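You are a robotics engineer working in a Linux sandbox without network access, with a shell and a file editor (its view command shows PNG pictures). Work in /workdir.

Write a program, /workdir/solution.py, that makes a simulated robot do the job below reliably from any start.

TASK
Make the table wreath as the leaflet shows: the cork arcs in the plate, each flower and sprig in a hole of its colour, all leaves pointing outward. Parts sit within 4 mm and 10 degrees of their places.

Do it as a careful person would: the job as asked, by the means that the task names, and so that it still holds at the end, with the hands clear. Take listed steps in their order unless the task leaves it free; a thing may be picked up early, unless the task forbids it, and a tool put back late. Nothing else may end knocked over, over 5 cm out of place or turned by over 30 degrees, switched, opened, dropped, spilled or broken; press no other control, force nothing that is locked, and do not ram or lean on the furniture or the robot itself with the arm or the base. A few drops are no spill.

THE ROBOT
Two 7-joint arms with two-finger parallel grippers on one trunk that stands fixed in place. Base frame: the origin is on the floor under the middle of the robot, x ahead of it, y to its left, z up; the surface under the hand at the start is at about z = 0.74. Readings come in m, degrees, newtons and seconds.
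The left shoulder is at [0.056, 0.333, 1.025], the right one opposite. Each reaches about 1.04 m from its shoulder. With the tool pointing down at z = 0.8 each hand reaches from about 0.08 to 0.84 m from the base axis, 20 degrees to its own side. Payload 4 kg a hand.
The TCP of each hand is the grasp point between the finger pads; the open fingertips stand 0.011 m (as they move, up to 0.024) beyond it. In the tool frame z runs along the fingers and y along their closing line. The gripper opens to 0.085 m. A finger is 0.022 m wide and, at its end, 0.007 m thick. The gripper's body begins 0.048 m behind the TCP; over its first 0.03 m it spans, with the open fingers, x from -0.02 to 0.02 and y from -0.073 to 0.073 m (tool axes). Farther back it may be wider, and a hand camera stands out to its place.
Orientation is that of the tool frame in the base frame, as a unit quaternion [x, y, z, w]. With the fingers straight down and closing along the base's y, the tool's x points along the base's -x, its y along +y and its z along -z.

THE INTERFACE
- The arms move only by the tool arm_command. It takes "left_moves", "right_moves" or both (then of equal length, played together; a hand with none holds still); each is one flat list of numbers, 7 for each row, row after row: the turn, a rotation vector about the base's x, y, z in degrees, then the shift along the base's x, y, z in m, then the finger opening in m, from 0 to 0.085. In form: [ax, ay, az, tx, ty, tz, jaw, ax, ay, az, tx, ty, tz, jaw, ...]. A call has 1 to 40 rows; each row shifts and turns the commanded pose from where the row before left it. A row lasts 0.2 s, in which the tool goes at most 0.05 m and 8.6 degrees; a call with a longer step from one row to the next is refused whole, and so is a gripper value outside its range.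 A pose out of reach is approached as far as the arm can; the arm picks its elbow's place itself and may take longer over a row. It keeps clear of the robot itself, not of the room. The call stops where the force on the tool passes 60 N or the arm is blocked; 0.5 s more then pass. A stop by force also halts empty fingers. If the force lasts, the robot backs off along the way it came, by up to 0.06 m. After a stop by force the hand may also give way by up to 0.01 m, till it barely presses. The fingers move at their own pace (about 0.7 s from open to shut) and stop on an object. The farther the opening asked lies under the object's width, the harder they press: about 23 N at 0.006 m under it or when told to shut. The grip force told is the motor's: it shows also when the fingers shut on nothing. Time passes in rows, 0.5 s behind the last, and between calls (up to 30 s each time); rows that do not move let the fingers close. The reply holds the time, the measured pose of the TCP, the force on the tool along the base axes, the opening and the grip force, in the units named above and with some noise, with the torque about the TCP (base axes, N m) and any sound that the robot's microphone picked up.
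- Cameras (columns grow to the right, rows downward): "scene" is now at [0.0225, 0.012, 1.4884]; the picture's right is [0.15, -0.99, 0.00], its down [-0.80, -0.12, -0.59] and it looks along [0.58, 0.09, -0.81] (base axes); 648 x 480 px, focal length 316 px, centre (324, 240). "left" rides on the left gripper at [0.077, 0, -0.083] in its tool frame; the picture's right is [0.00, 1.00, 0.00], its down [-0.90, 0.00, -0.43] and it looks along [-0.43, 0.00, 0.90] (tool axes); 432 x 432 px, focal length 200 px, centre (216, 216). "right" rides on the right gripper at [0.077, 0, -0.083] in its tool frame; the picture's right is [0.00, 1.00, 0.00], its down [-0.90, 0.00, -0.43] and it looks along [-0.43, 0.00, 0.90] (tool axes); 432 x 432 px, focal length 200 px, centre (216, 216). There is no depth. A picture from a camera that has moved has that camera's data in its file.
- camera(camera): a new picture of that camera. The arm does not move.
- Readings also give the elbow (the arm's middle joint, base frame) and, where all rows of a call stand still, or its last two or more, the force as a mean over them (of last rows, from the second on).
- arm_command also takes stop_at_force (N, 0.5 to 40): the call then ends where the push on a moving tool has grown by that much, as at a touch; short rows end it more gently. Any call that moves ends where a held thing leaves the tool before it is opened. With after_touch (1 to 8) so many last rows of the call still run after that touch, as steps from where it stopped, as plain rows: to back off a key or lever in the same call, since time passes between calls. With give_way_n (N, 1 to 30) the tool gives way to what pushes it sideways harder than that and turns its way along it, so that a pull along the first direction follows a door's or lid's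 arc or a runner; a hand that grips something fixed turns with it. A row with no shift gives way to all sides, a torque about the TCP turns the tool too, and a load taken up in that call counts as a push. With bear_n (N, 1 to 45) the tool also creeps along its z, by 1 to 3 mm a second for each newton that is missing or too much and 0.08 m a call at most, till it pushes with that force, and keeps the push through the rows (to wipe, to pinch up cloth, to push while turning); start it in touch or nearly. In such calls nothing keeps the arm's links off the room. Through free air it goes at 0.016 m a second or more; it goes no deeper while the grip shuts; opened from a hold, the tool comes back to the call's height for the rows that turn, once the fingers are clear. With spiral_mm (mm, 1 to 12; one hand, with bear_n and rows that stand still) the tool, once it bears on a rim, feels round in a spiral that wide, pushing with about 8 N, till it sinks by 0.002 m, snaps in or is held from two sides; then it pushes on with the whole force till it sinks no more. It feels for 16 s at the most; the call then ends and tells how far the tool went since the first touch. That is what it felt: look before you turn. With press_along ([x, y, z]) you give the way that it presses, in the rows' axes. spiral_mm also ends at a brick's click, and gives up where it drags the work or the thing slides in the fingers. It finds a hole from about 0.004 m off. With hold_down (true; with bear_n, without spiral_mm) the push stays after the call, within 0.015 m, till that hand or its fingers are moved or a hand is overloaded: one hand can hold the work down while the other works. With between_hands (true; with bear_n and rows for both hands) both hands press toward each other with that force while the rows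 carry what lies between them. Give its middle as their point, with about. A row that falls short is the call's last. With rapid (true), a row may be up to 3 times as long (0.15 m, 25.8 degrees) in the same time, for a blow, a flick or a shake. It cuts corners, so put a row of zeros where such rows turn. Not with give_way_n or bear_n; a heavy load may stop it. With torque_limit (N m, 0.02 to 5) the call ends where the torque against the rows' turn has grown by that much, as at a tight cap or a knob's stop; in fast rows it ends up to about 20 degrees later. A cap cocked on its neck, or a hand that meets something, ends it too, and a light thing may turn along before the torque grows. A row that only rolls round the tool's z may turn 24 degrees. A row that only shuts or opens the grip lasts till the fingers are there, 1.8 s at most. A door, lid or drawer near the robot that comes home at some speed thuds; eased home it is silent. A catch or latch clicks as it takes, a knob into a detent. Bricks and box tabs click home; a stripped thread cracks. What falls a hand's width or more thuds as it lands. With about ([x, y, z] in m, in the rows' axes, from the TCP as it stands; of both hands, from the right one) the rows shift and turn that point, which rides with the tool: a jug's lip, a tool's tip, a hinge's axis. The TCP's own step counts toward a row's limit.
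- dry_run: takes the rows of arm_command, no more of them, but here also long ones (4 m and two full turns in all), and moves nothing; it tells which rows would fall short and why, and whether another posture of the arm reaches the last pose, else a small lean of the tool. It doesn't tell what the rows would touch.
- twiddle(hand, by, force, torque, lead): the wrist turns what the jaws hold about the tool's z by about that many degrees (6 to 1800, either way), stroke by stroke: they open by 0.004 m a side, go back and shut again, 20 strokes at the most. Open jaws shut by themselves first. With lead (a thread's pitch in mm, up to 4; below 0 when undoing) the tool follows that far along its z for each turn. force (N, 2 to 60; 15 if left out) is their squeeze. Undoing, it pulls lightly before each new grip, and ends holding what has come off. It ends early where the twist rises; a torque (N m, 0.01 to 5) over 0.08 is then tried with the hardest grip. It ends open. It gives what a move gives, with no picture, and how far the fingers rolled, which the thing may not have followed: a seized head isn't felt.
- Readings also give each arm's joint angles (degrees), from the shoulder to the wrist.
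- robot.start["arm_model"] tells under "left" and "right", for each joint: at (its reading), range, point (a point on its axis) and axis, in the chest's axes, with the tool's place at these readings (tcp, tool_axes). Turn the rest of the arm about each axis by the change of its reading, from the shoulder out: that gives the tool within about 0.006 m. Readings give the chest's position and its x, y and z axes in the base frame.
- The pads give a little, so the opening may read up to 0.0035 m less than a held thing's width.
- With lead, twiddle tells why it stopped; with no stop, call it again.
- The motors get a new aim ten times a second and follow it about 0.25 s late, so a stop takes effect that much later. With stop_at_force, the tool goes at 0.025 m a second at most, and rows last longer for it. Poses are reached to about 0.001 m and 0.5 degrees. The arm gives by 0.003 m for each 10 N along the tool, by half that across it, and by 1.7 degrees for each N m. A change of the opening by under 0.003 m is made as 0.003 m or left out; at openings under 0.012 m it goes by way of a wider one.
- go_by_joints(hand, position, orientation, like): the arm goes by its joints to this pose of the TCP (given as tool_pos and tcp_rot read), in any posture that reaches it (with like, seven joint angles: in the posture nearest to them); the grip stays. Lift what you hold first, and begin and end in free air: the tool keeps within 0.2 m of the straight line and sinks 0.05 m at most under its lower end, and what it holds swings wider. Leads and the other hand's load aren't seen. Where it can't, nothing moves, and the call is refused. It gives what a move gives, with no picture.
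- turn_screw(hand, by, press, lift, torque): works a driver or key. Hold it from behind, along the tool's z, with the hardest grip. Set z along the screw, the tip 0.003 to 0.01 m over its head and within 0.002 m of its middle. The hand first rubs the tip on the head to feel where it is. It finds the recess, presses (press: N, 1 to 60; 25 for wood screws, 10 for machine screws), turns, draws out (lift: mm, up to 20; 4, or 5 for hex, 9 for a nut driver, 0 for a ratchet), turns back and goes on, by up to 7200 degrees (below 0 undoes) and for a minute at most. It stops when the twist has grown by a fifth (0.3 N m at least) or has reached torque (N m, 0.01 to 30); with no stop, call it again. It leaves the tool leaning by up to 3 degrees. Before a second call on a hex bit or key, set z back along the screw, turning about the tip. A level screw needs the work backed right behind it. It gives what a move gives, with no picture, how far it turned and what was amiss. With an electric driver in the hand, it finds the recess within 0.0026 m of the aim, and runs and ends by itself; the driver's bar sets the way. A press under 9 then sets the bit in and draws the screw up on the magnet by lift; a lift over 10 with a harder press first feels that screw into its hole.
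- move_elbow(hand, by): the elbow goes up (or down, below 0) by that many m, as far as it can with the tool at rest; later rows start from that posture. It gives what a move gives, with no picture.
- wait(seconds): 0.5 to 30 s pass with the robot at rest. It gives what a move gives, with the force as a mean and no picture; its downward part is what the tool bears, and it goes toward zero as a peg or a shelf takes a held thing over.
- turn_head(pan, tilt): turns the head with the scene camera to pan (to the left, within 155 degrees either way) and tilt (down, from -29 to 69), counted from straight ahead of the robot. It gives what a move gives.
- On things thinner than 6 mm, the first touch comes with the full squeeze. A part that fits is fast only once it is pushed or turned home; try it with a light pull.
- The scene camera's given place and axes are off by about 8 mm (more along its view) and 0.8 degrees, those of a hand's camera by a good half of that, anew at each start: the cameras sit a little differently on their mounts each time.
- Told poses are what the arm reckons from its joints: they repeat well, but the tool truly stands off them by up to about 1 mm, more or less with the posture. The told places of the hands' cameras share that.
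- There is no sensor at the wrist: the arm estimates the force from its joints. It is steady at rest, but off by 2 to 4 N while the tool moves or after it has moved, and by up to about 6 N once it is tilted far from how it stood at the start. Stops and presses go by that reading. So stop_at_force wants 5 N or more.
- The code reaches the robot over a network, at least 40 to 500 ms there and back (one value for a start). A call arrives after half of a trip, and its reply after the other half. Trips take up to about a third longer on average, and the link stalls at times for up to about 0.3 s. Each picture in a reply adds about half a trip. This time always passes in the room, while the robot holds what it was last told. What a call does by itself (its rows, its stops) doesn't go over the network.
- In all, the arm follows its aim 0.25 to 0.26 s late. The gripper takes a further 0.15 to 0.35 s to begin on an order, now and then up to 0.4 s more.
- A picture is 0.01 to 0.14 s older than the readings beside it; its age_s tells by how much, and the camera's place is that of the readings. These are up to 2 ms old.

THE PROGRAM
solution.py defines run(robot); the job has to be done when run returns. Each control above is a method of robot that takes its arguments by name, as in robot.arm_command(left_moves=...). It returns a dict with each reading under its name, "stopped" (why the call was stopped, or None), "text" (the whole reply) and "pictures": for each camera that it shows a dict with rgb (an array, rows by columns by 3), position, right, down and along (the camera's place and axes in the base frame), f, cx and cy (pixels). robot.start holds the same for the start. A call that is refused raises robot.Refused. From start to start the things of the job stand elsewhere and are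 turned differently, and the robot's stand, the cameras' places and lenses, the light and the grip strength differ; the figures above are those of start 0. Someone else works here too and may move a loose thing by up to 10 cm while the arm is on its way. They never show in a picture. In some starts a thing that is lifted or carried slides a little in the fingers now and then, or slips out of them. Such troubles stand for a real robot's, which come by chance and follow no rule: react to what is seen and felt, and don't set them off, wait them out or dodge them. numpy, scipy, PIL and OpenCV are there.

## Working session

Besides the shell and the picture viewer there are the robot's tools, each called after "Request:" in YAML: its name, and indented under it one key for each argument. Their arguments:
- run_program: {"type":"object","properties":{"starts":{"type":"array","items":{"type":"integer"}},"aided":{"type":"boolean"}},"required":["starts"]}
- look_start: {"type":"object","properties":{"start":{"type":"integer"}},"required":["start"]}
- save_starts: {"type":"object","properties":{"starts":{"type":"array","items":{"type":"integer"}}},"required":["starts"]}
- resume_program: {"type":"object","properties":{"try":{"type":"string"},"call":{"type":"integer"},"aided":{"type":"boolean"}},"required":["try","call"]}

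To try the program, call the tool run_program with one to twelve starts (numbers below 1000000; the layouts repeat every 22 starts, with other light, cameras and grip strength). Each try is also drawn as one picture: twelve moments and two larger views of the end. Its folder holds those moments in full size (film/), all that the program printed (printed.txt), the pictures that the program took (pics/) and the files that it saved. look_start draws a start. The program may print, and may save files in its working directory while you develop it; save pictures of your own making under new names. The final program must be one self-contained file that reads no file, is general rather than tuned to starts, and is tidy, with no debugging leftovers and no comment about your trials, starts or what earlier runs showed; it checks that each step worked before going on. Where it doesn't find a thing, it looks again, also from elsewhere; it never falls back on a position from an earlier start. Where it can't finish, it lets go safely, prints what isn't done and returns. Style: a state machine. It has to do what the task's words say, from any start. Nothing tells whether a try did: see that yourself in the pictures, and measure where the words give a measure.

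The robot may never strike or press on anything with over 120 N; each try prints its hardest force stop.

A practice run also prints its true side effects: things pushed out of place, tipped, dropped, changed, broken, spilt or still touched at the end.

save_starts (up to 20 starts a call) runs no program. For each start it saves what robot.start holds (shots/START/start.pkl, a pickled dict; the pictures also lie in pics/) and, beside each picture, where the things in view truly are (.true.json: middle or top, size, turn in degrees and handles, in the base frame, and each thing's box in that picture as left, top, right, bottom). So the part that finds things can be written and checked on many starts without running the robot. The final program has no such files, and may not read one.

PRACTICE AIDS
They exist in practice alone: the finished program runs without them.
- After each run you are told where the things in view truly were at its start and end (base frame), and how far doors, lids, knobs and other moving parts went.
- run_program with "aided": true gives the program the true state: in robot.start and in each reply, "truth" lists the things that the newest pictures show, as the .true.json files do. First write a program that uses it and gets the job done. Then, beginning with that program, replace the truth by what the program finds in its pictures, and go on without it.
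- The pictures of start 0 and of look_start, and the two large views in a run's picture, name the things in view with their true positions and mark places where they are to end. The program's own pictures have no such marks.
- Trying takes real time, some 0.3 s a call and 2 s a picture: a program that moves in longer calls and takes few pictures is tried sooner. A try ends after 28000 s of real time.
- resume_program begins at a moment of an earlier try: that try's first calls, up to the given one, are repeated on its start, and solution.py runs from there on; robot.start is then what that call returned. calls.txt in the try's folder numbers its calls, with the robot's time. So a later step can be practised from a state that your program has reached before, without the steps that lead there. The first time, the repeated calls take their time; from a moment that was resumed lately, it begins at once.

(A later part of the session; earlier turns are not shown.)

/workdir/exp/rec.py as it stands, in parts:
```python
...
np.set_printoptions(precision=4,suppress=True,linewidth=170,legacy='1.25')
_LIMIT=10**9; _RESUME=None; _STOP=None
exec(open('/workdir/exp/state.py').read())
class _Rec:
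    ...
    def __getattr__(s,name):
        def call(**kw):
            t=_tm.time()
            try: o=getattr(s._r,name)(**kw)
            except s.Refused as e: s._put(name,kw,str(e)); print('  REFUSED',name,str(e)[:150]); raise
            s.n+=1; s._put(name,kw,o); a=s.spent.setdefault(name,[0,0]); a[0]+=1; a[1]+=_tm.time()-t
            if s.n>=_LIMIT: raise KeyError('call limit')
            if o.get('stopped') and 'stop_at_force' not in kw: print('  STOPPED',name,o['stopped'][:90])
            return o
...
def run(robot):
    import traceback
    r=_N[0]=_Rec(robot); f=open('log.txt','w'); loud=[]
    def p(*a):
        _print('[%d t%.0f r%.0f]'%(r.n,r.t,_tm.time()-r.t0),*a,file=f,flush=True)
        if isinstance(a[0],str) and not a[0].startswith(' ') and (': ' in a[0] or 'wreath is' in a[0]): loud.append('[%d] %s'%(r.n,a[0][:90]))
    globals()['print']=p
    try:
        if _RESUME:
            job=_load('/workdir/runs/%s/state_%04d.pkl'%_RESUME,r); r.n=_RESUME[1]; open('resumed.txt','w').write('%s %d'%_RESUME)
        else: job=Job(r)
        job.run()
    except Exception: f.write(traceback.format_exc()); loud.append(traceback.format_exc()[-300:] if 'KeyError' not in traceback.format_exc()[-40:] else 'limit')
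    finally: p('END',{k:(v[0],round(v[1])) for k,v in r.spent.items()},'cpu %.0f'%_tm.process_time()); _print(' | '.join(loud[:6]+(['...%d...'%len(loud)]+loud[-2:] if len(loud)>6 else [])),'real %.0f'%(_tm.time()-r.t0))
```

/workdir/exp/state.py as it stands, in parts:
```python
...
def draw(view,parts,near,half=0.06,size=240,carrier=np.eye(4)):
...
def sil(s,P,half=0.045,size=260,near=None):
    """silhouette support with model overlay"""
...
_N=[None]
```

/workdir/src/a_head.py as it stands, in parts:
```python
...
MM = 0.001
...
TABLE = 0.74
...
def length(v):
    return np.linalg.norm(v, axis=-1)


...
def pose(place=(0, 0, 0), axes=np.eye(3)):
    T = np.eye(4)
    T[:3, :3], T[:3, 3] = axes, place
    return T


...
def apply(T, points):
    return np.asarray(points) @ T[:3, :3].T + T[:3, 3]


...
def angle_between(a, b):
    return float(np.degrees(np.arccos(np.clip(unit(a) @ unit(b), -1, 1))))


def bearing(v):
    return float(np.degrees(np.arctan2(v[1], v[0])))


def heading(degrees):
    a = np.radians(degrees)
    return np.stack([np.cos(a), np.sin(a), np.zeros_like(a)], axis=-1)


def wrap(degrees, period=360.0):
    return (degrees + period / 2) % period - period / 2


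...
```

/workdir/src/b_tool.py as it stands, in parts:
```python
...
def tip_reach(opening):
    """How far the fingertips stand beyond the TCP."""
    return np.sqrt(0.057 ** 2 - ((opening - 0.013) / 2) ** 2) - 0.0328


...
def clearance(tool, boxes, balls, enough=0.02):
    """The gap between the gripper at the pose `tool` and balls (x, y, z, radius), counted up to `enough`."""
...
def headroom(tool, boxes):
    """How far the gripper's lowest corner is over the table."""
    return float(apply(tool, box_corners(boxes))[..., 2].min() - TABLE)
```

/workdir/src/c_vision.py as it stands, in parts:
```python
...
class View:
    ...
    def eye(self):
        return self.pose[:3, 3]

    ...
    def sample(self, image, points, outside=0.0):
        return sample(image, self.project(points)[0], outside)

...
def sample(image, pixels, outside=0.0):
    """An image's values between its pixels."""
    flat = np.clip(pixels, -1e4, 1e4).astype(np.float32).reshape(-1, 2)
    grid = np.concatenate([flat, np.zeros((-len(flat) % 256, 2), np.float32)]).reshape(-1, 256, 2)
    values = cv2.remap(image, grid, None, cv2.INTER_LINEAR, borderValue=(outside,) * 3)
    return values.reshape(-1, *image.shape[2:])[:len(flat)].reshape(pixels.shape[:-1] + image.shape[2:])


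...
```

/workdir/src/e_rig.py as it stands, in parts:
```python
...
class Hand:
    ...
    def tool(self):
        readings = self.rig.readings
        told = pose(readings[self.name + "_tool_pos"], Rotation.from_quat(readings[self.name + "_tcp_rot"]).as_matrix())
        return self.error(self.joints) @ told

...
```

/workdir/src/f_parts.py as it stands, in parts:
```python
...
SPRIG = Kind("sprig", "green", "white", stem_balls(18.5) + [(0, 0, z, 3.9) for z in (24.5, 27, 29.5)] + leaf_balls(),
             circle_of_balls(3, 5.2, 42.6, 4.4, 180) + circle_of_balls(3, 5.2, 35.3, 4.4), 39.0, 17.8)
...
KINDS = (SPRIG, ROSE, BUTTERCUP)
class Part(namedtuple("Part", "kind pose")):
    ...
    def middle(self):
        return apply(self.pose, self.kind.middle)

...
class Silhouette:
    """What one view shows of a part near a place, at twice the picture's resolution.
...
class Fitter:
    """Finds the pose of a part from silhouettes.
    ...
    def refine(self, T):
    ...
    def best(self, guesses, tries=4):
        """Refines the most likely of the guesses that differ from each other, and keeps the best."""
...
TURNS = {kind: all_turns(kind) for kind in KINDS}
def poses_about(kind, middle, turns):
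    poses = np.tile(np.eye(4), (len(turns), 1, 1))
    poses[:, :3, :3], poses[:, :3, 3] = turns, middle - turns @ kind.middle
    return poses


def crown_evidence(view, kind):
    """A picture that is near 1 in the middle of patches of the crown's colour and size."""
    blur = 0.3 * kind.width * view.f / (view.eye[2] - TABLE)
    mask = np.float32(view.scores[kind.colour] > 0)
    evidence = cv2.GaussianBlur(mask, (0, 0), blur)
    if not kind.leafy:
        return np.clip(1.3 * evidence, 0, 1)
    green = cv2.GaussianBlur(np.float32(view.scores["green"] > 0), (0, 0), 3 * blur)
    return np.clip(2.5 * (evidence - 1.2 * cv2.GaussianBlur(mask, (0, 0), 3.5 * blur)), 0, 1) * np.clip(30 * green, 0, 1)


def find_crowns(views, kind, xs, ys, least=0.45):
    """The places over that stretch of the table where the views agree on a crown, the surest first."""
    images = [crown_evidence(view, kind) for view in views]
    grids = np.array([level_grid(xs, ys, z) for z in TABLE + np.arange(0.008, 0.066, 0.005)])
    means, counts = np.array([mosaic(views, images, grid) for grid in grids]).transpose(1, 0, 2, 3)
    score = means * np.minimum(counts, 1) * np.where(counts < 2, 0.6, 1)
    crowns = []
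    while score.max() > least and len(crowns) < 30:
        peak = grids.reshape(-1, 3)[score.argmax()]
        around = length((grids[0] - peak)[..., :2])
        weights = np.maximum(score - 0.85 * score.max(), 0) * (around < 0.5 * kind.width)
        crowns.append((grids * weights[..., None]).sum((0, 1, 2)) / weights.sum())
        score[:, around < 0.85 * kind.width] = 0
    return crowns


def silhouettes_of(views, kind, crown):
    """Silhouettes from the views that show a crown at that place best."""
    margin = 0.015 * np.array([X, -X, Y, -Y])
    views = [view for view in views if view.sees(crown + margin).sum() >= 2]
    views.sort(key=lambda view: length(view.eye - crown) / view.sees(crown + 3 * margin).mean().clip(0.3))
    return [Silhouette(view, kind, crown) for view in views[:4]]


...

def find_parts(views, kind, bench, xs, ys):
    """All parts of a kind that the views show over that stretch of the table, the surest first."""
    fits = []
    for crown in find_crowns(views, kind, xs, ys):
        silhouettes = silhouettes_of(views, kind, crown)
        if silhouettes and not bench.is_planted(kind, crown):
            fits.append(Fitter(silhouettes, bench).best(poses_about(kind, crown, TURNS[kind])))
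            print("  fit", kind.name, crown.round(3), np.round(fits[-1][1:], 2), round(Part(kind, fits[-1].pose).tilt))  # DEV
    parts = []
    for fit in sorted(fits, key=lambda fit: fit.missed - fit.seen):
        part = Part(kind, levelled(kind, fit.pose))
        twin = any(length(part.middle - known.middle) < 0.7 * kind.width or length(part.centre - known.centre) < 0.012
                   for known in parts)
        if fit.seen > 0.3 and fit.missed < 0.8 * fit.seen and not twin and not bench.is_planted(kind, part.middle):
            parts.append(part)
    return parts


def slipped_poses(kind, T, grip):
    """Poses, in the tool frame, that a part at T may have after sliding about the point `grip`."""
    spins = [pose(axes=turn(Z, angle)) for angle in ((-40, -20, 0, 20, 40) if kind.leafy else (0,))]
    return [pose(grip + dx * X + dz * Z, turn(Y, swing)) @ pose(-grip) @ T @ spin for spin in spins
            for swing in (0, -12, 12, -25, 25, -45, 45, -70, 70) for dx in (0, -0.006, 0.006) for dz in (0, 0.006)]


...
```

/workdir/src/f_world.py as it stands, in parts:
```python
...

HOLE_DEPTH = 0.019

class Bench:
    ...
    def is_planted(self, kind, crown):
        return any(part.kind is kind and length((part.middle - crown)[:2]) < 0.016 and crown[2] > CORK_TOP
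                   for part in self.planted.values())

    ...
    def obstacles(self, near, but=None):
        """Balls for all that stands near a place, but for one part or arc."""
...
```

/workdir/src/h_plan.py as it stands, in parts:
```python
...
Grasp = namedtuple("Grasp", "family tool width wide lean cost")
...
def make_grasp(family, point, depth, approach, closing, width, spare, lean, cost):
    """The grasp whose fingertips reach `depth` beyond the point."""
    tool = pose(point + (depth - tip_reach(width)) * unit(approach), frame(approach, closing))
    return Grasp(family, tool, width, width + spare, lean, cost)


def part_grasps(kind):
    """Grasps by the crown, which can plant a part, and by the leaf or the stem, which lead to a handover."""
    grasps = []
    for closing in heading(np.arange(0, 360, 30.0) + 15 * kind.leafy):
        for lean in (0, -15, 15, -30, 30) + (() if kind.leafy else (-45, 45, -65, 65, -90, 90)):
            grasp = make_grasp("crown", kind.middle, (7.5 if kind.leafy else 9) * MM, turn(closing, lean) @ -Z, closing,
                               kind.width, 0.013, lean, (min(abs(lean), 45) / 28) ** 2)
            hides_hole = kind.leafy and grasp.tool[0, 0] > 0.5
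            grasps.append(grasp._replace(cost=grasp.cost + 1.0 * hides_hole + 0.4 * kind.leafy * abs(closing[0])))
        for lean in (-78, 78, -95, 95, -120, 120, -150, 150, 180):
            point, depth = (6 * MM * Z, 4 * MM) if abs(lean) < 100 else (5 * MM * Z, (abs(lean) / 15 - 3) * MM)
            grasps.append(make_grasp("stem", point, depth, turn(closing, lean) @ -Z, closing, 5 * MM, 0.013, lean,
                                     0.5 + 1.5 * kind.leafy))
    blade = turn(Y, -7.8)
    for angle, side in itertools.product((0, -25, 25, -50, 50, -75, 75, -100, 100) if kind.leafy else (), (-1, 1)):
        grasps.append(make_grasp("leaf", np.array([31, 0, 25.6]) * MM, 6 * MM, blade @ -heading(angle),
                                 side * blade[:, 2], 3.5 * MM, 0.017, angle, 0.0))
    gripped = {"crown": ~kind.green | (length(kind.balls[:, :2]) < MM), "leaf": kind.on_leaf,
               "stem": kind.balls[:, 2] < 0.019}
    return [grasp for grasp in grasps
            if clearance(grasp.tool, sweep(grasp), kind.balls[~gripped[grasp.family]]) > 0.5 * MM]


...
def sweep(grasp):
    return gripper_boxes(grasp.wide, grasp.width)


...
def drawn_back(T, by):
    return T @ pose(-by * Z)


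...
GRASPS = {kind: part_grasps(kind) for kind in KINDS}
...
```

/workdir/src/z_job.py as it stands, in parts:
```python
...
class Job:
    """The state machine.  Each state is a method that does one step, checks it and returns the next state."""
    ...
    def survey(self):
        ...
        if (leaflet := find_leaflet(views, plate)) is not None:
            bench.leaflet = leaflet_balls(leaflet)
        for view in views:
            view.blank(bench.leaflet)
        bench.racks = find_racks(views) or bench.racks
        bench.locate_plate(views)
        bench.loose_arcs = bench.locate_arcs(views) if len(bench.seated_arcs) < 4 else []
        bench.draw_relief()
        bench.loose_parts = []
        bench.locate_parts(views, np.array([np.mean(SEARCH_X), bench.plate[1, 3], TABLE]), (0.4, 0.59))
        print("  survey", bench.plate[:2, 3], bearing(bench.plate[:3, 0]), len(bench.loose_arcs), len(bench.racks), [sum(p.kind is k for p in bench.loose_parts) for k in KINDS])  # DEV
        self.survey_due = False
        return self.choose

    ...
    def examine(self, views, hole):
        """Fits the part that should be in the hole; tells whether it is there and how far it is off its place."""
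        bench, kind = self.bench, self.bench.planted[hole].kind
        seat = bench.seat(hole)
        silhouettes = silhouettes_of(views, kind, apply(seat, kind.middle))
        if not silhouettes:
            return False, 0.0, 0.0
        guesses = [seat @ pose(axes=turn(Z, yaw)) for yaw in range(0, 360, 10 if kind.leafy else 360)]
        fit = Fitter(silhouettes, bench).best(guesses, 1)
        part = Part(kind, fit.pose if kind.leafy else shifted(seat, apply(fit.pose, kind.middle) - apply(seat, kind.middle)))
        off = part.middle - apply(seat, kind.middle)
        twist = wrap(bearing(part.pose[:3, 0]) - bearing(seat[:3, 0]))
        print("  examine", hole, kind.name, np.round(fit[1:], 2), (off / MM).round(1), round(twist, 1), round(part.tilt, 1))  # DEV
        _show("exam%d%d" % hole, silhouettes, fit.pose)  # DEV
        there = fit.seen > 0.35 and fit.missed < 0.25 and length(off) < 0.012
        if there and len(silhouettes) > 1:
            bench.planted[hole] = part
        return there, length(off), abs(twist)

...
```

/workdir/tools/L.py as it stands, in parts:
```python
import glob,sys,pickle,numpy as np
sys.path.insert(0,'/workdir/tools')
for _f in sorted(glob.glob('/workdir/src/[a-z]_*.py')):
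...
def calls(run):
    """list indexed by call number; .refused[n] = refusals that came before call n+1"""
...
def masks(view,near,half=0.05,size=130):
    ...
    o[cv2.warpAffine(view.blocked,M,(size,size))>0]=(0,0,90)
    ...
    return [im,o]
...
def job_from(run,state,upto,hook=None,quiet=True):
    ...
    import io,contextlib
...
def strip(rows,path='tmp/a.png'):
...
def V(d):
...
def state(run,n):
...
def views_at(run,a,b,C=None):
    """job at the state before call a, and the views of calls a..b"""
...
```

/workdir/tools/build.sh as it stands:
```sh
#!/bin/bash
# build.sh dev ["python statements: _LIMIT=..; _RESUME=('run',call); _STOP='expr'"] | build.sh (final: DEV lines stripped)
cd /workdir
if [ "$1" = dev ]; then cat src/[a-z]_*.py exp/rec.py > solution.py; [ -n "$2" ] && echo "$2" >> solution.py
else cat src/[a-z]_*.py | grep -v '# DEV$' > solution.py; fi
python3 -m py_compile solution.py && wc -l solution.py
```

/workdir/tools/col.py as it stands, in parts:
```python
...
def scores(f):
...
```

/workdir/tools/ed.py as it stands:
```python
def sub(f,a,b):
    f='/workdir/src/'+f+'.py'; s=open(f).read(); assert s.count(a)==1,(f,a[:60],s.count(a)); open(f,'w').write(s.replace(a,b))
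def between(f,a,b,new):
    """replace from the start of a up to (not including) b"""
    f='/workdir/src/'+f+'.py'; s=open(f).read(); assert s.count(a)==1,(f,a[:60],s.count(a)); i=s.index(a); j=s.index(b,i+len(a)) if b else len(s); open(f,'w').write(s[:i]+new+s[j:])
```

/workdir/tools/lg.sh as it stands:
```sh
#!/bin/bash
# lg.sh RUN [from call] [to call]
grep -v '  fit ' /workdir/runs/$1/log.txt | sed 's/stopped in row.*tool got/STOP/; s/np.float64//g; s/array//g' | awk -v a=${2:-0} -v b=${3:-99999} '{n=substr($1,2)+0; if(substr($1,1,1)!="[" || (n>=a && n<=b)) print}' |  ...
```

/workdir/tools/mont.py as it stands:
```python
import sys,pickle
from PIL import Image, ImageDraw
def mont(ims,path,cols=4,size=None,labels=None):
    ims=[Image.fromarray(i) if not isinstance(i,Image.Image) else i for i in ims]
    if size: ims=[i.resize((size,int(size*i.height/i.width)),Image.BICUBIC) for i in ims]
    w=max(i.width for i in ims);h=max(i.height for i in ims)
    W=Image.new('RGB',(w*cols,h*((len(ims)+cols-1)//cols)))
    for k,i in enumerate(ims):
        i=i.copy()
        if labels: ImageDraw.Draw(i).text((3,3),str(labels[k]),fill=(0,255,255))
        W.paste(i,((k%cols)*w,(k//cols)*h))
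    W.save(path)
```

View /workdir/tmp/a.png

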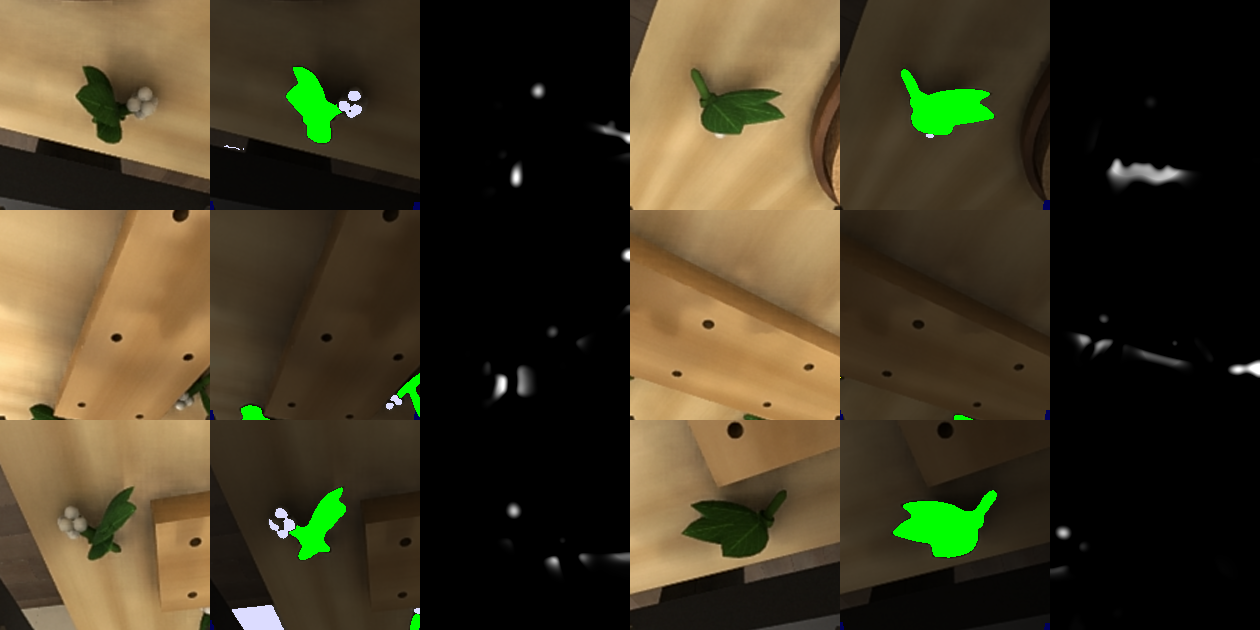

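```bash
cd /workdir; cat > tmp/t1.py <<'E'
import sys; sys.path.insert(0,'tools')
from L import *
rows=[]; C=calls('012_start0')
for n in list(range(329,336))+list(range(345,351)):
    nm,kw,o=C[n]
    if nm!='camera' and isinstance(o,dict): print(n,nm,o['right_tool_pos'],o['right_wrist_force'],o['right_opening'],(o['stopped'] or '')[:70])
j,vs=views_at('012_start0',322,345,C)
p=np.array([0.55,-0.285,0.76])
rows=[masks(v,p,0.06,260)[0] for v in vs]
j,vs=views_at('012_start0',263,266,C); rows+=[masks(v,p,0.06,260)[0] for v in vs]
strip([rows[:5],rows[5:]])
for r in j.bench.racks: print(r.pose[:3,3],bearing(r.pose[:3,0]),r.half)
j,k=state('012_start0',321)
part=min(j.bench.loose_parts,key=lambda q:length(q.middle-p)); print(part.pose)
ob=j.bench.obstacles(part.middle,but=part)
for q in j.bench.loose_parts: print(q.kind.name,q.middle,round(q.tilt))
for g in GRASPS[SPRIG]:
    T=part.pose@g.tool; b=sweep(g); sl=angle_between(T[:3,2],-Z)
    if sl<70 and headroom(T,b)>-0.002 and (g.family!='crown' or g.tool[0,0]>0):
        print(g.family,g.lean,'slant %.0f head %.1f'%(sl,headroom(T,b)/MM),[round(clearance(drawn_back(T,k),b,ob,0.006)/MM,1) for k in (0,0.017,0.035)])
E
python3 tmp/t1.py
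```

```text
329 arm_command [0.5454, -0.3004, 0.834] [1.3, 0.2, -2.6] 0.0308 
330 go_by_joints [0.5211, -0.2652, 0.8646] [0.3, 0.2, -3.0] 0.0308 
332 arm_command [0.522, -0.2652, 0.8078] [1.2, -0.1, -1.8] 0.0308 
333 arm_command [0.5329, -0.2681, 0.7953] [-1.0, -1.2, -0.1] 0.0312 stopped in row 6 (right hand): the force on the tool changed by as muc
334 arm_command [0.5119, -0.2621, 0.8554] [1.4, 0.7, -4.3] 0.0308 
335 arm_command [0.512, -0.2623, 0.8548] [0.6, 0.2, -3.1] 0.0851 
346 arm_command [0.5388, -0.3249, 0.8043] [0.5, 1.4, 2.3] 0.0209 
347 arm_command [0.5345, -0.3071, 0.7744] [-0.2, -0.1, 2.1] 0.0209 
348 arm_command [0.5348, -0.3074, 0.7748] [-0.3, 0.0, 2.1] 0.0209 
349 arm_command [0.535, -0.3077, 0.7755] [0.2, 0.1, 2.8] 0.0035 
350 arm_command [0.5352, -0.3076, 0.8603] [-0.5, 0.7, 1.2] 0.0 stopped in row 6 (right hand): the held thing left the tool; the comma
[ 0.467  -0.2179  0.765 ] 0.14654693725940765 [0.135  0.0425]
[0.4531 0.4535 0.765 ] 1.4960499738343243 [0.135 0.06 ]
[[-0.8022  0.3506 -0.4832  0.5685]
 [-0.5966 -0.5005  0.6274 -0.2972]
 [-0.0219  0.7916  0.6106  0.7414]
 [ 0.      0.      0.      1.    ]]
rose [0.4479 0.5633 0.7778] 18
rose [0.3462 0.5714 0.7689] 135
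rose [0.7476 0.4974 0.7748] 4
rose [0.6232 0.5886 0.7753] 14
buttercup [0.4007 0.3496 0.7568] 91
buttercup [0.664  0.191  0.7739] 3
buttercup [0.6716 0.4216 0.7725] 44
buttercup [0.295  0.1864 0.776 ] 4
sprig [ 0.5497 -0.2727  0.7653] 52
crown 0 slant 52 head 3.8 [-11.3, -4.1, 4.4]
crown 15 slant 38 head 8.7 [-7.3, -1.3, 6.0]
crown 30 slant 24 head 10.2 [-6.1, 0.9, 6.0]
crown 0 slant 52 head 1.9 [-9.5, -5.9, -0.6]
crown 15 slant 42 head 2.9 [-9.0, -4.1, 3.9]
crown 30 slant 35 head 4.6 [-9.4, -3.8, 6.0]
crown 0 slant 52 head 0.8 [-12.8, -7.9, -1.2]
crown 15 slant 50 head 2.4 [-10.4, -7.3, 0.3]
crown 30 slant 50 head 1.9 [-9.7, -7.0, 0.1]
crown 0 slant 52 head 1.0 [-13.9, -8.3, -1.2]
crown -15 slant 50 head 2.6 [-11.6, -7.5, 0.1]
crown -30 slant 52 head 1.4 [-12.6, -7.0, -0.1]
crown 0 slant 52 head 1.5 [-9.2, -6.2, -0.5]
crown -15 slant 43 head 2.6 [-5.7, -4.1, 3.2]
crown -30 slant 37 head 4.3 [-2.3, 0.9, 6.0]
crown 0 slant 52 head 7.2 [-3.6, -0.1, 3.6]
crown -15 slant 38 head 7.9 [-2.4, 3.6, 6.0]
crown 15 slant 67 head 7.3 [-9.3, -4.9, -2.0]
crown -30 slant 25 head 9.4 [-3.8, 6.0, 6.0]
leaf 75 slant 39 head -0.7 [6.0, 6.0, 6.0]
leaf 75 slant 39 head -0.7 [6.0, 6.0, 6.0]
leaf 100 slant 40 head -1.2 [6.0, 6.0, 6.0]
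leaf 100 slant 40 head -1.2 [6.0, 6.0, 6.0]
```

View /workdir/tmp/a.png

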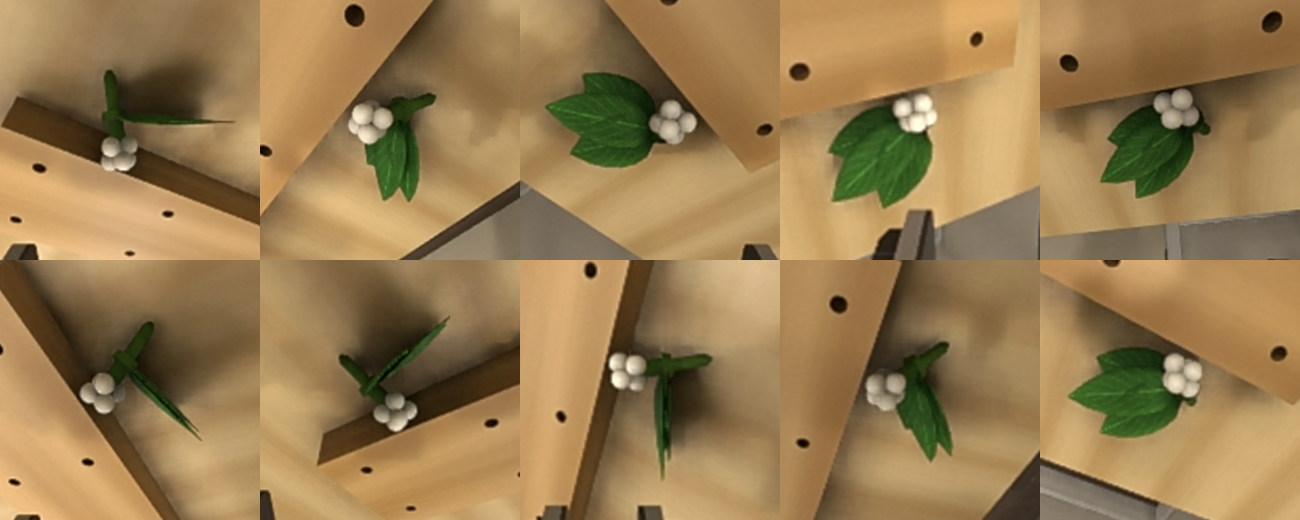

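```bash
cd /workdir; cat > tmp/p.py <<'E'
import sys; sys.path.insert(0,'/workdir/tools')
from ed import *
between('f_parts','def crown_evidence','def find_crowns','''def crown_evidence(view, kind):
    """A picture that is near 1 in the middle of patches of the crown's colour and size."""
    blur = 0.3 * kind.width * view.f / (view.eye[2] - TABLE)
    mask, green = (np.float32(view.scores[colour] > 0) for colour in (kind.colour, "green"))
    evidence = cv2.GaussianBlur(mask, (0, 0), blur)
    if not kind.leafy:
        return np.clip(1.3 * evidence, 0, 1)
    berries = np.clip(2.5 * (evidence - 1.2 * cv2.GaussianBlur(mask, (0, 0), 3.5 * blur)), 0, 1)
    return np.maximum(berries * np.clip(30 * cv2.GaussianBlur(green, (0, 0), 3 * blur), 0, 1), 0.25 * green)


''')
between('f_parts','def find_parts','    parts = []','''def find_parts(views, kind, bench, xs, ys):
    """All parts of a kind that the views show over that stretch of the table, the surest first."""
    known = [part for part in bench.loose_parts
             if part.kind is kind and xs[0] < part.middle[0] < xs[-1] and ys[0] < part.middle[1] < ys[-1]]
    crowns = find_crowns(views, kind, xs, ys)
    crowns += [part.middle for part in known if all(length(part.middle - crown) > 6 * MM for crown in crowns)]
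    fits = []
    for crown in crowns:
        silhouettes = silhouettes_of(views, kind, crown)
        if silhouettes and not bench.is_planted(kind, crown):
            fits.append(Fitter(silhouettes, bench).best(poses_about(kind, crown, TURNS[kind])))
            print("  fit", kind.name, crown.round(3), np.round(fits[-1][1:], 2), round(Part(kind, fits[-1].pose).tilt))  # DEV
''')
sub('f_parts','''        twin = any(length(part.middle - known.middle) < 0.7 * kind.width or length(part.centre - known.centre) < 0.012
                   for known in parts)''','''        twin = any(length(part.middle - other.middle) < 0.7 * kind.width or length(part.centre - other.centre) < 0.012
                   for other in parts)''')
sub('h_plan','''    for angle, side in itertools.product((0, -25, 25, -50, 50, -75, 75, -100, 100) if kind.leafy else (), (-1, 1)):
        grasps.append(make_grasp("leaf", np.array([31, 0, 25.6]) * MM, 6 * MM, blade @ -heading(angle),
                                 side * blade[:, 2], 3.5 * MM, 0.017, angle, 0.0))
''','''    for angle, side, depth in itertools.product(range(-100, 101, 25) if kind.leafy else (), (-1, 1), (6, -5)):
        grasps.append(make_grasp("leaf", np.array([31, 0, 25.6]) * MM, depth * MM, blade @ -heading(angle),
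                                 side * blade[:, 2], 3.5 * MM, 0.017, angle, 0.7 * (depth < 0)))
''')
sub('f_world','HOLE_DEPTH = 0.019','HOLE_DEPTH = 0.0183')
sub('z_job','''(off / MM).round(1), round(twist, 1), round(part.tilt, 1))''','''(off / MM).round(1), round(twist, 1), round(part.tilt, 1), _truth(part.centre, bench))''')
sub('z_job','''        bench.loose_parts = []
''','')
E
python3 tmp/p.py
cat >> exp/state.py <<'E'
def _truth(near,bench=None):
    T=getattr(_N[0],'truth',None) or []
    t=min([t for t in T if 'cork' not in t['name'] and 'plate' not in t['name']],key=lambda t:length(t['centre']-near),default=None)
    if t is None or length(t['centre']-near)>0.02: return ''
    yaw=t.get('turn',0); out='TRUE %s %s'%(t['centre'],{k:v for k,v in t.items() if 'tilt' in k or 'lean' in k})
    pl=[p for p in T if 'plate' in p['name']]
    if bench and pl and 'sprig' in t['name']:
        a=bearing(np.array(t['centre'])-pl[0]['centre']); out+=' twist %.1f'%wrap(yaw-(11.25+45*round((a-11.25-pl[0].get('turn',0))/45)+pl[0].get('turn',0)))
    return out
E
sed -i "s/            s.n+=1; s._put(name,kw,o);/            s.truth=o.get('truth') or s.truth; s.n+=1; s._put(name,kw,o);/" exp/rec.py
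python3 - <<'E'
import sys; sys.path.insert(0,'/workdir/tools')
from L import *
C=calls('012_start0'); print([t for t in C[211][2]['truth'] if 'sprig' in t['name']][:2])
E
tools/build.sh dev "_LIMIT=1200"
```

```text
[{'name': 'leaf sprig', 'centre': [0.307, -0.179, 0.762], 'size': [0.065, 0.045, 0.047], 'yaw': 43.0, 'tilt': 90, 'foot_top_z': [0.725, 0.799]}, {'name': 'leaf sprig', 'centre': [0.308, 0.058, 0.761], 'size': [0.065, 0.045, 0.047], 'yaw': 62.0, 'tilt': 78, 'foot_top_z': [0.72, 0.803]}]
2226 solution.py
```

```bash
cd /workdir; sed -i "s/t.get('turn',0)/t['yaw']/; s/pl\[0\].get('turn',0)/pl[0]['yaw']/g" exp/state.py
sed -i "s/        job.run()/        if _PREP: exec(_PREP)\n        job.run()/; s/^_LIMIT=10\*\*9;/_PREP=None; _LIMIT=10**9;/" exp/rec.py
tools/build.sh dev "_LIMIT=450; _RESUME=('011_start0',138); _PREP='job.reviewed.add(SPRIG)\nfor h in job.bench.holes(SPRIG): job.bench.planted[h]=Part(SPRIG,job.bench.seat(h))'; _STOP='len(job.bench.planted)==16'"
```

```text
2227 solution.py
```

Request:
resume_program:
  try: "011_start0"
  call: 138
  aided: true

```text
start 0: the program ran to its end; ended at 857 s after 296 calls; force stops 0; side effects: none; picture: runs/013_start0/film.png
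truly, at the start (base frame, m): wreath plate middle [0.475, 0.125, 0.748], turned -90.0 degrees; cork arc middle [0.352, 0.307, 0.752], turned 3.0 degrees; cork arc middle [0.534, 0.328, 0.752], turned 5.0 degrees; cork arc middle [0.367, -0.073, 0.752], turned -1.0 degrees; cork arc middle [0.572, -0.075, 0.752], turned 174.0 degrees; paper rose middle [0.35, 0.57, 0.765], turned -159.0 degrees; paper buttercup middle [0.294, 0.186, 0.765], turned -125.0 degrees; paper buttercup middle [0.666, 0.192, 0.765], turned -14.0 degrees; paper rose middle [0.624, 0.588, 0.765], turned 127.0 degrees; paper buttercup middle [0.673, 0.422, 0.765], turned -81.0 degrees; paper rose middle [0.448, 0.566, 0.765], turned 152.0 degrees; paper rose middle [0.748, 0.498, 0.765], turned -18.0 degrees; paper buttercup middle [0.402, 0.362, 0.758], turned 173.0 degrees; leaf sprig middle [0.307, -0.179, 0.762], turned 43.0 degrees; leaf sprig middle [0.308, 0.058, 0.761], turned 62.0 degrees; leaf sprig middle [0.43, -0.171, 0.768], turned 90.0 degrees
truly, at the end (base frame, m): wreath plate middle [0.474, 0.125, 0.748], turned -90.0 degrees; cork arc middle [0.413, 0.185, 0.76], turned 45.0 degrees; cork arc middle [0.535, 0.184, 0.76], turned -45.0 degrees; cork arc middle [0.414, 0.065, 0.76], turned 135.0 degrees; cork arc middle [0.534, 0.063, 0.76], turned -136.0 degrees; paper rose middle [0.396, 0.073, 0.778], turned 107.0 degrees; paper buttercup middle [0.493, 0.216, 0.778], turned -158.0 degrees; paper buttercup middle [0.566, 0.105, 0.778], turned -1.0 degrees; paper rose middle [0.525, 0.045, 0.778], turned 58.0 degrees; paper buttercup middle [0.456, 0.033, 0.778], turned -8.0 degrees; paper rose middle [0.553, 0.176, 0.778], turned 38.0 degrees; paper rose middle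 [0.421, 0.203, 0.778], turned -152.0 degrees; paper buttercup middle [0.381, 0.143, 0.778], turned -143.0 degrees; leaf sprig middle [0.307, -0.179, 0.762], turned 43.0 degrees; leaf sprig middle [0.308, 0.058, 0.761], turned 62.0 degrees; leaf sprig middle [0.43, -0.171, 0.768], turned 90.0 degrees
[157] inspect: the held rose does not show clearly | [163] inspect: the held rose does not show clearly | [415] plant: the buttercup did not go into its hole | limit real 511
```

```bash
cd /workdir; W=170 tools/lg.sh 013_start0 | grep -v 'shift\|File\|^  \|\] [a-z_]*$'; python3 tools/shows.py 013_start0 '' 138 260
```

```text
[143 t285 r8]   pick left crown 0 0.3 access [0.] [-47.  40. -29.  94.  23.  58. -26.]
[146 t292 r10]   part rose [0.4484 0.5647 0.7767] 6 [593.86   0.84   0.03   0.  ] [-0.1 -0.  -0.1] [-0.1  0.1  0. ]
[150 t298 r12]   gripped crown 0.0387 [-0.6  0.5 -0.3]
[157 t316 r23]   held [0.56 0.19] mid [ 0.7 -0.  20.3] moved [0.9 0.7 6.2] [1.  3.2 4.3]
[157 t316 r24] inspect: the held rose does not show clearly
[163 t330 r33]   held [0.56 0.19] mid [ 0.6 -0.  20.4] moved [0.8 0.7 6.4] [1.3 3.4 5.6]
[163 t330 r33] inspect: the held rose does not show clearly
[169 t343 r42]   held [0.58 0.18] mid [ 0.8 -0.  20.7] moved [1.  0.7 6.6] [1.5 3.3 9.8]
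[172 t350 r47]   rings (0, 1) 7 2 [ 0.9 -0.3] [ 0.9 -0.3]
[175 t355 r52]   over -0.7 STOP slide 0.0 lateral [-0.6 -0.8  0.7]
[179 t360 r55]   examine (0, 1) rose [605.26   0.87   0.02   0.  ] [ 1.7 -2.4  1.2] 0.0 0.0 TRUE [0.553, 0.176, 0.778] {'tilt': 0}
[185 t378 r64]   pick left crown 0 0.9 access [0.1] [-25.  60. -33.  52.  33.  66.   5.]
[188 t389 r68]   part rose [0.7478 0.4965 0.7764] 10 [602.01   0.87   0.01   0.  ] [ 1.2  0.5 -0.3] [ 0.9 -1.   0.1]
[192 t395 r72]   gripped crown 0.0387 [ 0.  -0.1  0.2]
[199 t410 r85]   held [0.55 0.13] mid [ 0.6 -0.1 12.8] moved [ 0.5 -0.2 -0.7] [ -1.5 -13.1 -12.1]
[202 t418 r92]   rings (1, 1) 6 2 [-0.9 -0. ] [-1.  -0.1]
[205 t422 r96]   over -1.2 None slide 0.0 lateral [-0.1 -0.4  1.2]
[209 t427 r100]   examine (1, 1) rose [644.61   0.88   0.01   0.  ] [-4.3 -2.1  7.6] 0.0 0.0 TRUE [0.422, 0.203, 0.778] {'tilt': 0}
[213 t435 r106]   examine (1, 1) rose [626.28   0.9    0.01   0.  ] [-1.   0.2 -2.6] 0.0 0.0 TRUE [0.422, 0.203, 0.778] {'tilt': 0}
[217 t443 r112]   pick left crown 0 0.5 access [0.] [-60.  34. -29. 106.  19.  53. -20.]
[220 t448 r115]   part rose [0.3499 0.569  0.7766] 8 [582.84   0.83   0.03   0.  ] [-0.  -0.1 -0.2] [ 0.1  0.3 -0. ]
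[227 t457 r120]   gripped crown 0.0385 [-0.1 -0.3  0.2]
[234 t474 r134]   held [0.53 0.15] mid [ 1.1  0.1 11.7] moved [ 1.3 -0.1 -1.9] [-0.2  6.5 -6.2]
[237 t481 r139]   rings (2, 1) 5 2 [-0.4 -1. ] [-0.4 -1.1]
[241 t486 r145]   over -0.8 None slide 0.0 lateral [-0.2 -0.5  0.8]
[245 t491 r149]   examine (2, 1) rose [609.01   0.89   0.01   0.  ] [-1.9 -0.9 -4. ] 0.0 0.0 TRUE [0.396, 0.073, 0.778] {'tilt': 0}
[249 t501 r161]   pick left crown -15 1.6 access [0.8] [-25.  47. -21.  77.  42.  57.  78.]
[252 t510 r165]   part rose [0.6239 0.5878 0.7765] 6 [451.58   0.74   0.09   0.  ] [-0.4  4.9  0.3] [7.  0.9 0.3]
[256 t516 r169]   gripped crown 0.0385 [-0.3 -0.4 -0.1]
[264 t532 r185]   held [0.5  0.12] mid [-0.5  0.  12.7] moved [-0.9 -0.3 -0.8] [1.7 9.9 5.7]
[267 t539 r191]   rings (3, 1) 4 3 [ 0.  -1.1] [ 0.2 -1.1]
[271 t545 r199]   over -1.5 None slide 0.0 lateral [-0.3 -0.   1.5]
[275 t550 r203]   examine (3, 1) rose [546.29   0.93   0.01   0.  ] [ 4.4  0.4 -6.2] 0.0 0.0 TRUE [0.526, 0.046, 0.778] {'tilt': 0}
[279 t557 r209]   examine (3, 1) rose [637.74   0.9    0.     0.  ] [ 0.  -2.2 -1.5] 0.0 0.0 TRUE [0.526, 0.046, 0.778] {'tilt': 0}
[283 t566 r221]   pick left crown 0 0.7 access [0.4] [-10.  35. -41. 115.  11.  56. -45.]
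[286 t575 r226]   part buttercup [0.2934 0.1856 0.775 ] 21 [439.51   0.78   0.04   0.  ] [-0.1 -0.1  0.4] [0. 0. 0.]
[290 t581 r230]   gripped crown 0.0348 [-0.1  0.4 -0.2]
[297 t600 r249]   held [0.62 0.05] mid [ 1.3 -0.  12.5] moved [ 1.2  0.4 -1.7] [-0.7 18.1 -1.6]
[300 t607 r256]   rings (0, 3) 2 1 [0.3 0. ] [0.3 0. ]
[303 t611 r262]   over -0.5 None slide 0.0 lateral [-0.2 -0.2  0.5]
[307 t616 r266]   examine (0, 3) buttercup [488.61   0.86   0.01   0.  ] [ 0.8 -0.5 -3.4] 0.0 0.0 TRUE [0.493, 0.216, 0.778] {'tilt': 0}
[311 t627 r274]   pick left crown 0 0.5 access [0.] [  1.  51. -30.  70.  33.  62.  86.]
[314 t634 r278]   part buttercup [0.6651 0.1915 0.7735] 7 [490.33   0.8    0.02   0.  ] [-0. -0.  0.] [ 0. -0.  0.]
[319 t642 r284]   gripped crown 0.0356 [-0.   0.   0.3]
[326 t657 r304]   held [0.55 0.05] mid [ 1.1 -0.  11.8] moved [ 1.2  0.  -1.9] [-2.   1.5 -7. ]
[329 t664 r312]   rings (3, 3) 2 1 [ 0.3 -2.3] [ 0.3 -2.3]
[335 t671 r321]   over -0.7 None slide 0.0 lateral [-0.4 -0.   0.7]
[339 t676 r327]   examine (3, 3) buttercup [522.21   0.87   0.01   0.  ] [ 0.7 -3.6 -2.9] 0.0 0.0 TRUE [0.566, 0.105, 0.778] {'tilt': 0}
[344 t685 r335]   pick left crown 90 9.8 access [0.] [-21.  25. -30. 122.  30.  40.  68.]
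[347 t694 r341]   part buttercup [0.4006 0.3512 0.7563] 96 [507.31   0.79   0.05  71.89] [-1.3  0.5 -3.2] [-6.  -1.7  2.3]
[351 t700 r345]   gripped crown 0.0348 [-0.2  0.3  0.2]
[352 t702 r352]   handover crown 0 0.7 0.2 [ -7.  52. -44.  89. -16.  47.  67.] [-25.  50. -42.  88. -22.  65.  -4.]
[357 t715 r365]   held [0.77 0.02] mid [-0.3  0.  12.8] moved [-0.  -0.3 -1. ] [0.  3.9 0.3]
[363 t723 r372]   gripped crown 0.0361 [-0.2  0.  -0.5]
[372 t745 r395]   held [0.64 0.05] mid [ 0.9  0.1 15.1] moved [1.  0.  1.2] [ 2.3 -2.3  3.4]
[375 t752 r403]   rings (1, 3) 1 1 [-2.3  0.3] [-2.3  0.3]
[379 t757 r410]   over -1.5 None slide 0.0 lateral [0.6 0.4 1.5]
[383 t762 r415]   examine (1, 3) buttercup [521.91   0.86   0.01   0.  ] [-2.4  0.7 -0.7] 0.0 0.0 TRUE [0.381, 0.143, 0.778] {'tilt': 0}
[389 t778 r427]   pick left crown 0 0.7 access [0.2] [-15.  50. -28.  73.  40.  62.  61.]
[392 t786 r432]   part buttercup [0.6724 0.4219 0.7735] 14 [431.97   0.77   0.05   0.  ] [ 0.1  0.  -0.2] [-0.1 -0.1 -0. ]
[399 t795 r439]   gripped crown 0.0363 [-0.5  0.1  0.3]
[406 t810 r455]   held [0.56 0.06] mid [ 0.8 -0.  10.9] moved [ 1.1 -0.4 -2.8] [-4.8  8.4  2.1]
[409 t816 r461]   rings (2, 3) 1 1 [-0.6 -1.7] [-0.6 -1.7]
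[415 t822 r468]   over 16.8 STOP slide 0.0 lateral [ -0.8  -0.4 -16.8]
[415 t822 r468] plant: the buttercup did not go into its hole
[424 t840 r491]   held [0.56 0.04] mid [ 0.1 -0.  10.3] moved [-0.7  0.  -0.6] [2.7 3.3 2.2]
[427 t847 r499]   rings (2, 3) 1 1 [ 0.2 -2. ] [ 0.2 -2. ]
[430 t852 r505]   over -1.0 None slide 0.0 lateral [-0.2 -0.3  1. ]
[434 t857 r511]   examine (2, 3) buttercup [505.04   0.87   0.01   0.  ] [ 0.6 -2.7 -3.1] 0.0 0.0 TRUE [0.456, 0.033, 0.778] {'tilt': 0}
Traceback (most recent call last):
KeyError: 'stop condition'
[434 t857 r511] END {'go_by_joints': (90, 245), 'camera': (89, 56), 'arm_command': (117, 151)} cpu 62
```

View /workdir/tmp/a.png

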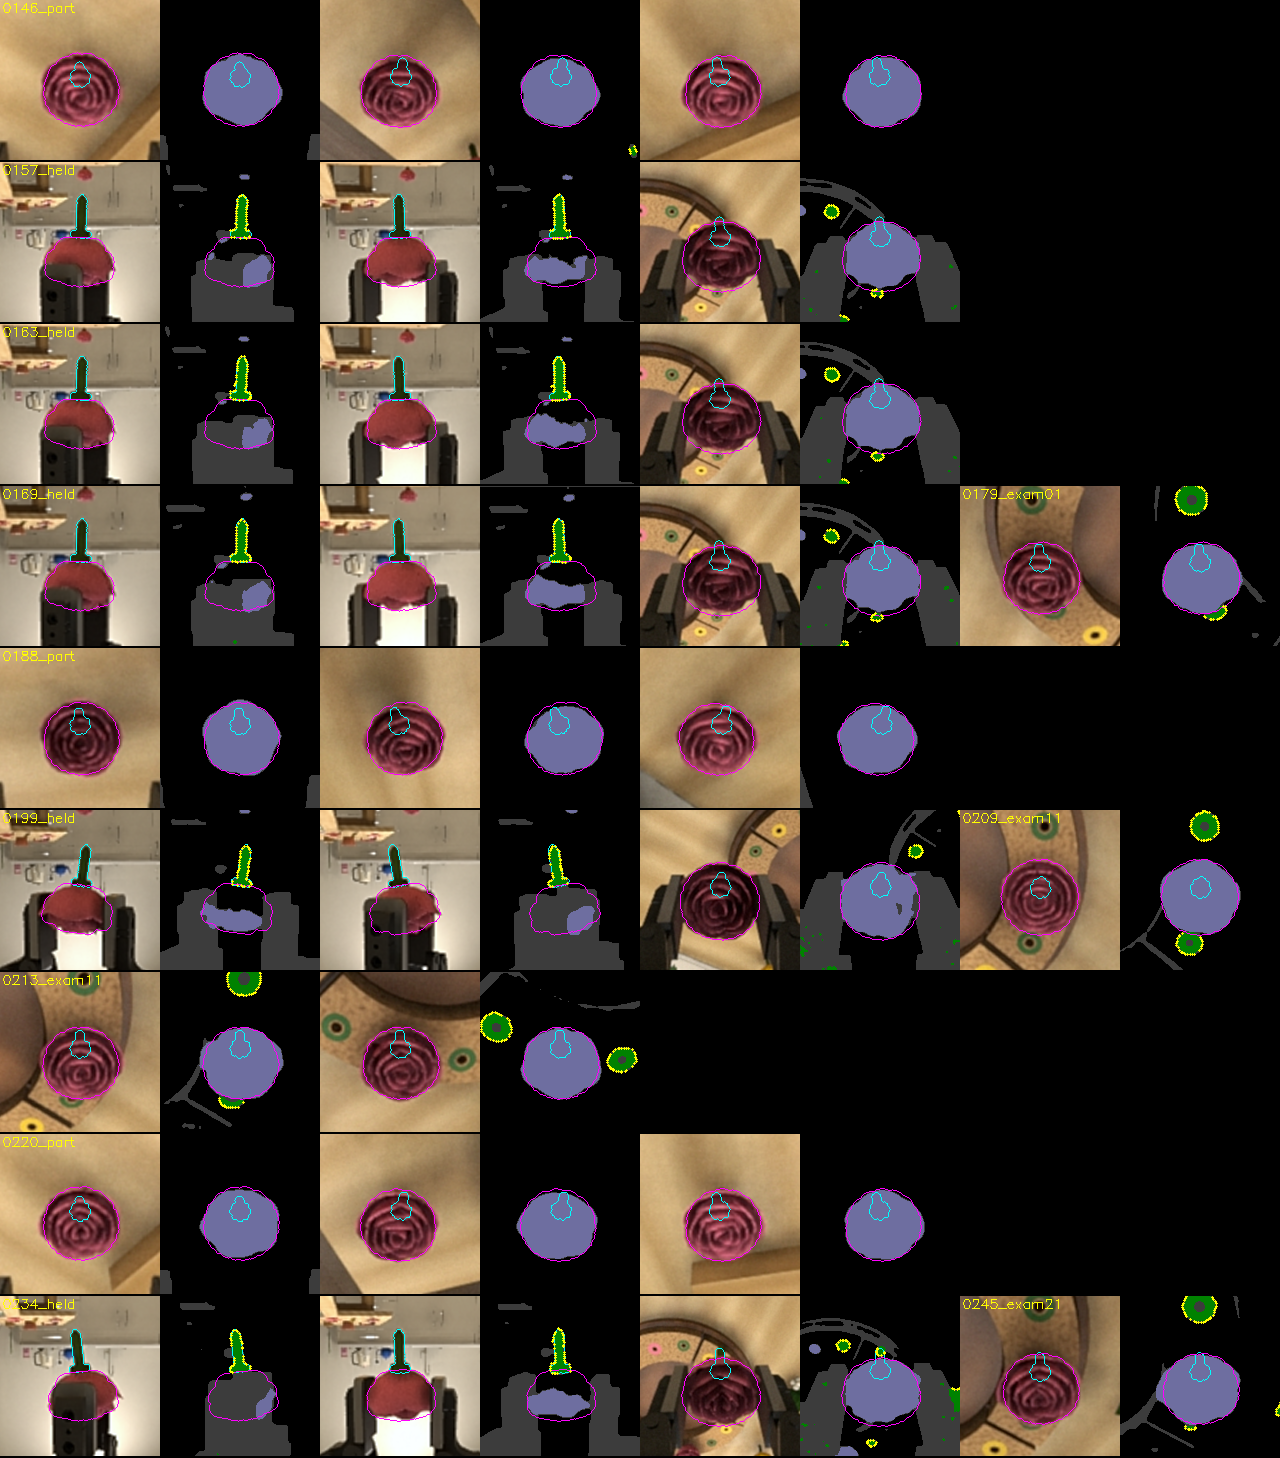

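```bash
cd /workdir; cat > tmp/t1.py <<'E'
import sys; sys.path.insert(0,'tools')
import L
from L import *
rows=[]; old=L.Job.refit_held; keep=[]
def refit(self,sights):
    before=self.held.pose
    try: old(self,sights)
    finally: keep.append((self.rig.robot.n,self.held.kind.name,[(v.__dict__,T) for v,T in sights],before,self.held.pose,tuple(self.held.grasp)))
L.Job.refit_held=refit
for a,b in ((179,200),(213,235),(279,298),(307,327),(339,373),(383,425)): j=job_from('013_start0',a,b)
pickle.dump(keep,open('tmp/heldf.pkl','wb')); print([k[0] for k in keep])
E
python3 tmp/t1.py
cat > tmp/t2.py <<'E'
import sys,time; sys.path.insert(0,'tools')
from L import *
K=pickle.load(open('tmp/heldf.pkl','rb'))
rows=[]
for n,name,s,b,P,g in K:
    g=Grasp(*g); kind={k.name:k for k in KINDS}[name]
    f=Fitter([Silhouette(V(d),kind,apply(b,kind.middle),T) for d,T in s],pinched=kind.pinched[g.family])
    fit=f.best(slipped_poses(kind,b,(tip_reach(g.width)-6*MM)*Z),3); P=fit.pose
    f.pinched=[[0,0,0]][:0] or np.zeros((0,3)); Q=f.refine(P)
    print(n,np.round(fit[1:],2),(P[:3,3]/MM).round(1),(apply(P,kind.middle)/MM).round(1),'free',(Q[:3,3]/MM).round(1),(apply(Q,kind.middle)/MM).round(1))
    rows.append([x for q,(d,T) in zip(f.silhouettes,s) for x in (draw(q.view,[Part(kind,P)],apply(P,[0,0,0.026]),0.036,216,T),sil(q,P,0.036,size=216))])
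    if name=='rose': v=V(s[0][0]); print([v.sample(v.rgb,apply(s[0][1]@P,[[0,0,z]])).round().tolist() for z in (0.026,0.03,0.035)])
strip([rows[k] for k in (1,2,4,6,7)])
E
python3 tmp/t2.py
```

```text
[199, 234, 297, 326, 357, 372, 406, 424]
199 [340.45   0.55   0.13  62.94] [-7.8  2.  49.8] [ 0.6 -0.1 12.8] free [-7.8  2.2 49.8] [ 0.6 -0.6 12.9]
[[[116.0, 46.0, 40.0]], [[132.0, 53.0, 45.0]], [[129.0, 53.0, 47.0]]]
234 [343.47   0.53   0.15  80.73] [ 5.5 -0.  49.4] [ 1.1  0.1 11.7] free [ 5.6 -0.2 49.4] [ 1.1  0.5 11.7]
[[[111.0, 44.0, 36.0]], [[74.0, 50.0, 38.0]], [[58.0, 50.0, 40.0]]]
297 [446.75   0.62   0.05  96.4 ] [12.6  0.4 47.2] [ 1.3 -0.  12.5] free [12.6  0.5 47.2] [ 1.3 -0.2 12.5]
326 [358.19   0.55   0.05  71.42] [ 2.2  1.1 48.2] [ 1.1 -0.  11.8] free [ 2.4  1.1 48.7] [ 1.  -0.1 12.2]
357 [456.03   0.77   0.02  16.02] [-36.7  -0.1  15.4] [-0.3  0.  12.8] free [-36.7  -0.1  15.4] [-0.3 -0.1 12.8]
372 [416.24   0.64   0.05  74.63] [-0.5 -1.2 51.5] [ 0.9  0.1 15.1] free [-0.5 -1.5 51.4] [ 0.9  0.7 15. ]
406 [389.19   0.56   0.06  86.32] [ 5.9  2.8 46.9] [ 0.8 -0.  10.9] free [ 5.8  2.9 46.8] [ 0.9 -0.5 10.8]
424 [382.05   0.56   0.04  81.35] [ 7.2  1.4 46.1] [ 0.1 -0.  10.3] free [ 7.2  1.4 46.1] [ 0.2 -0.1 10.3]
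```

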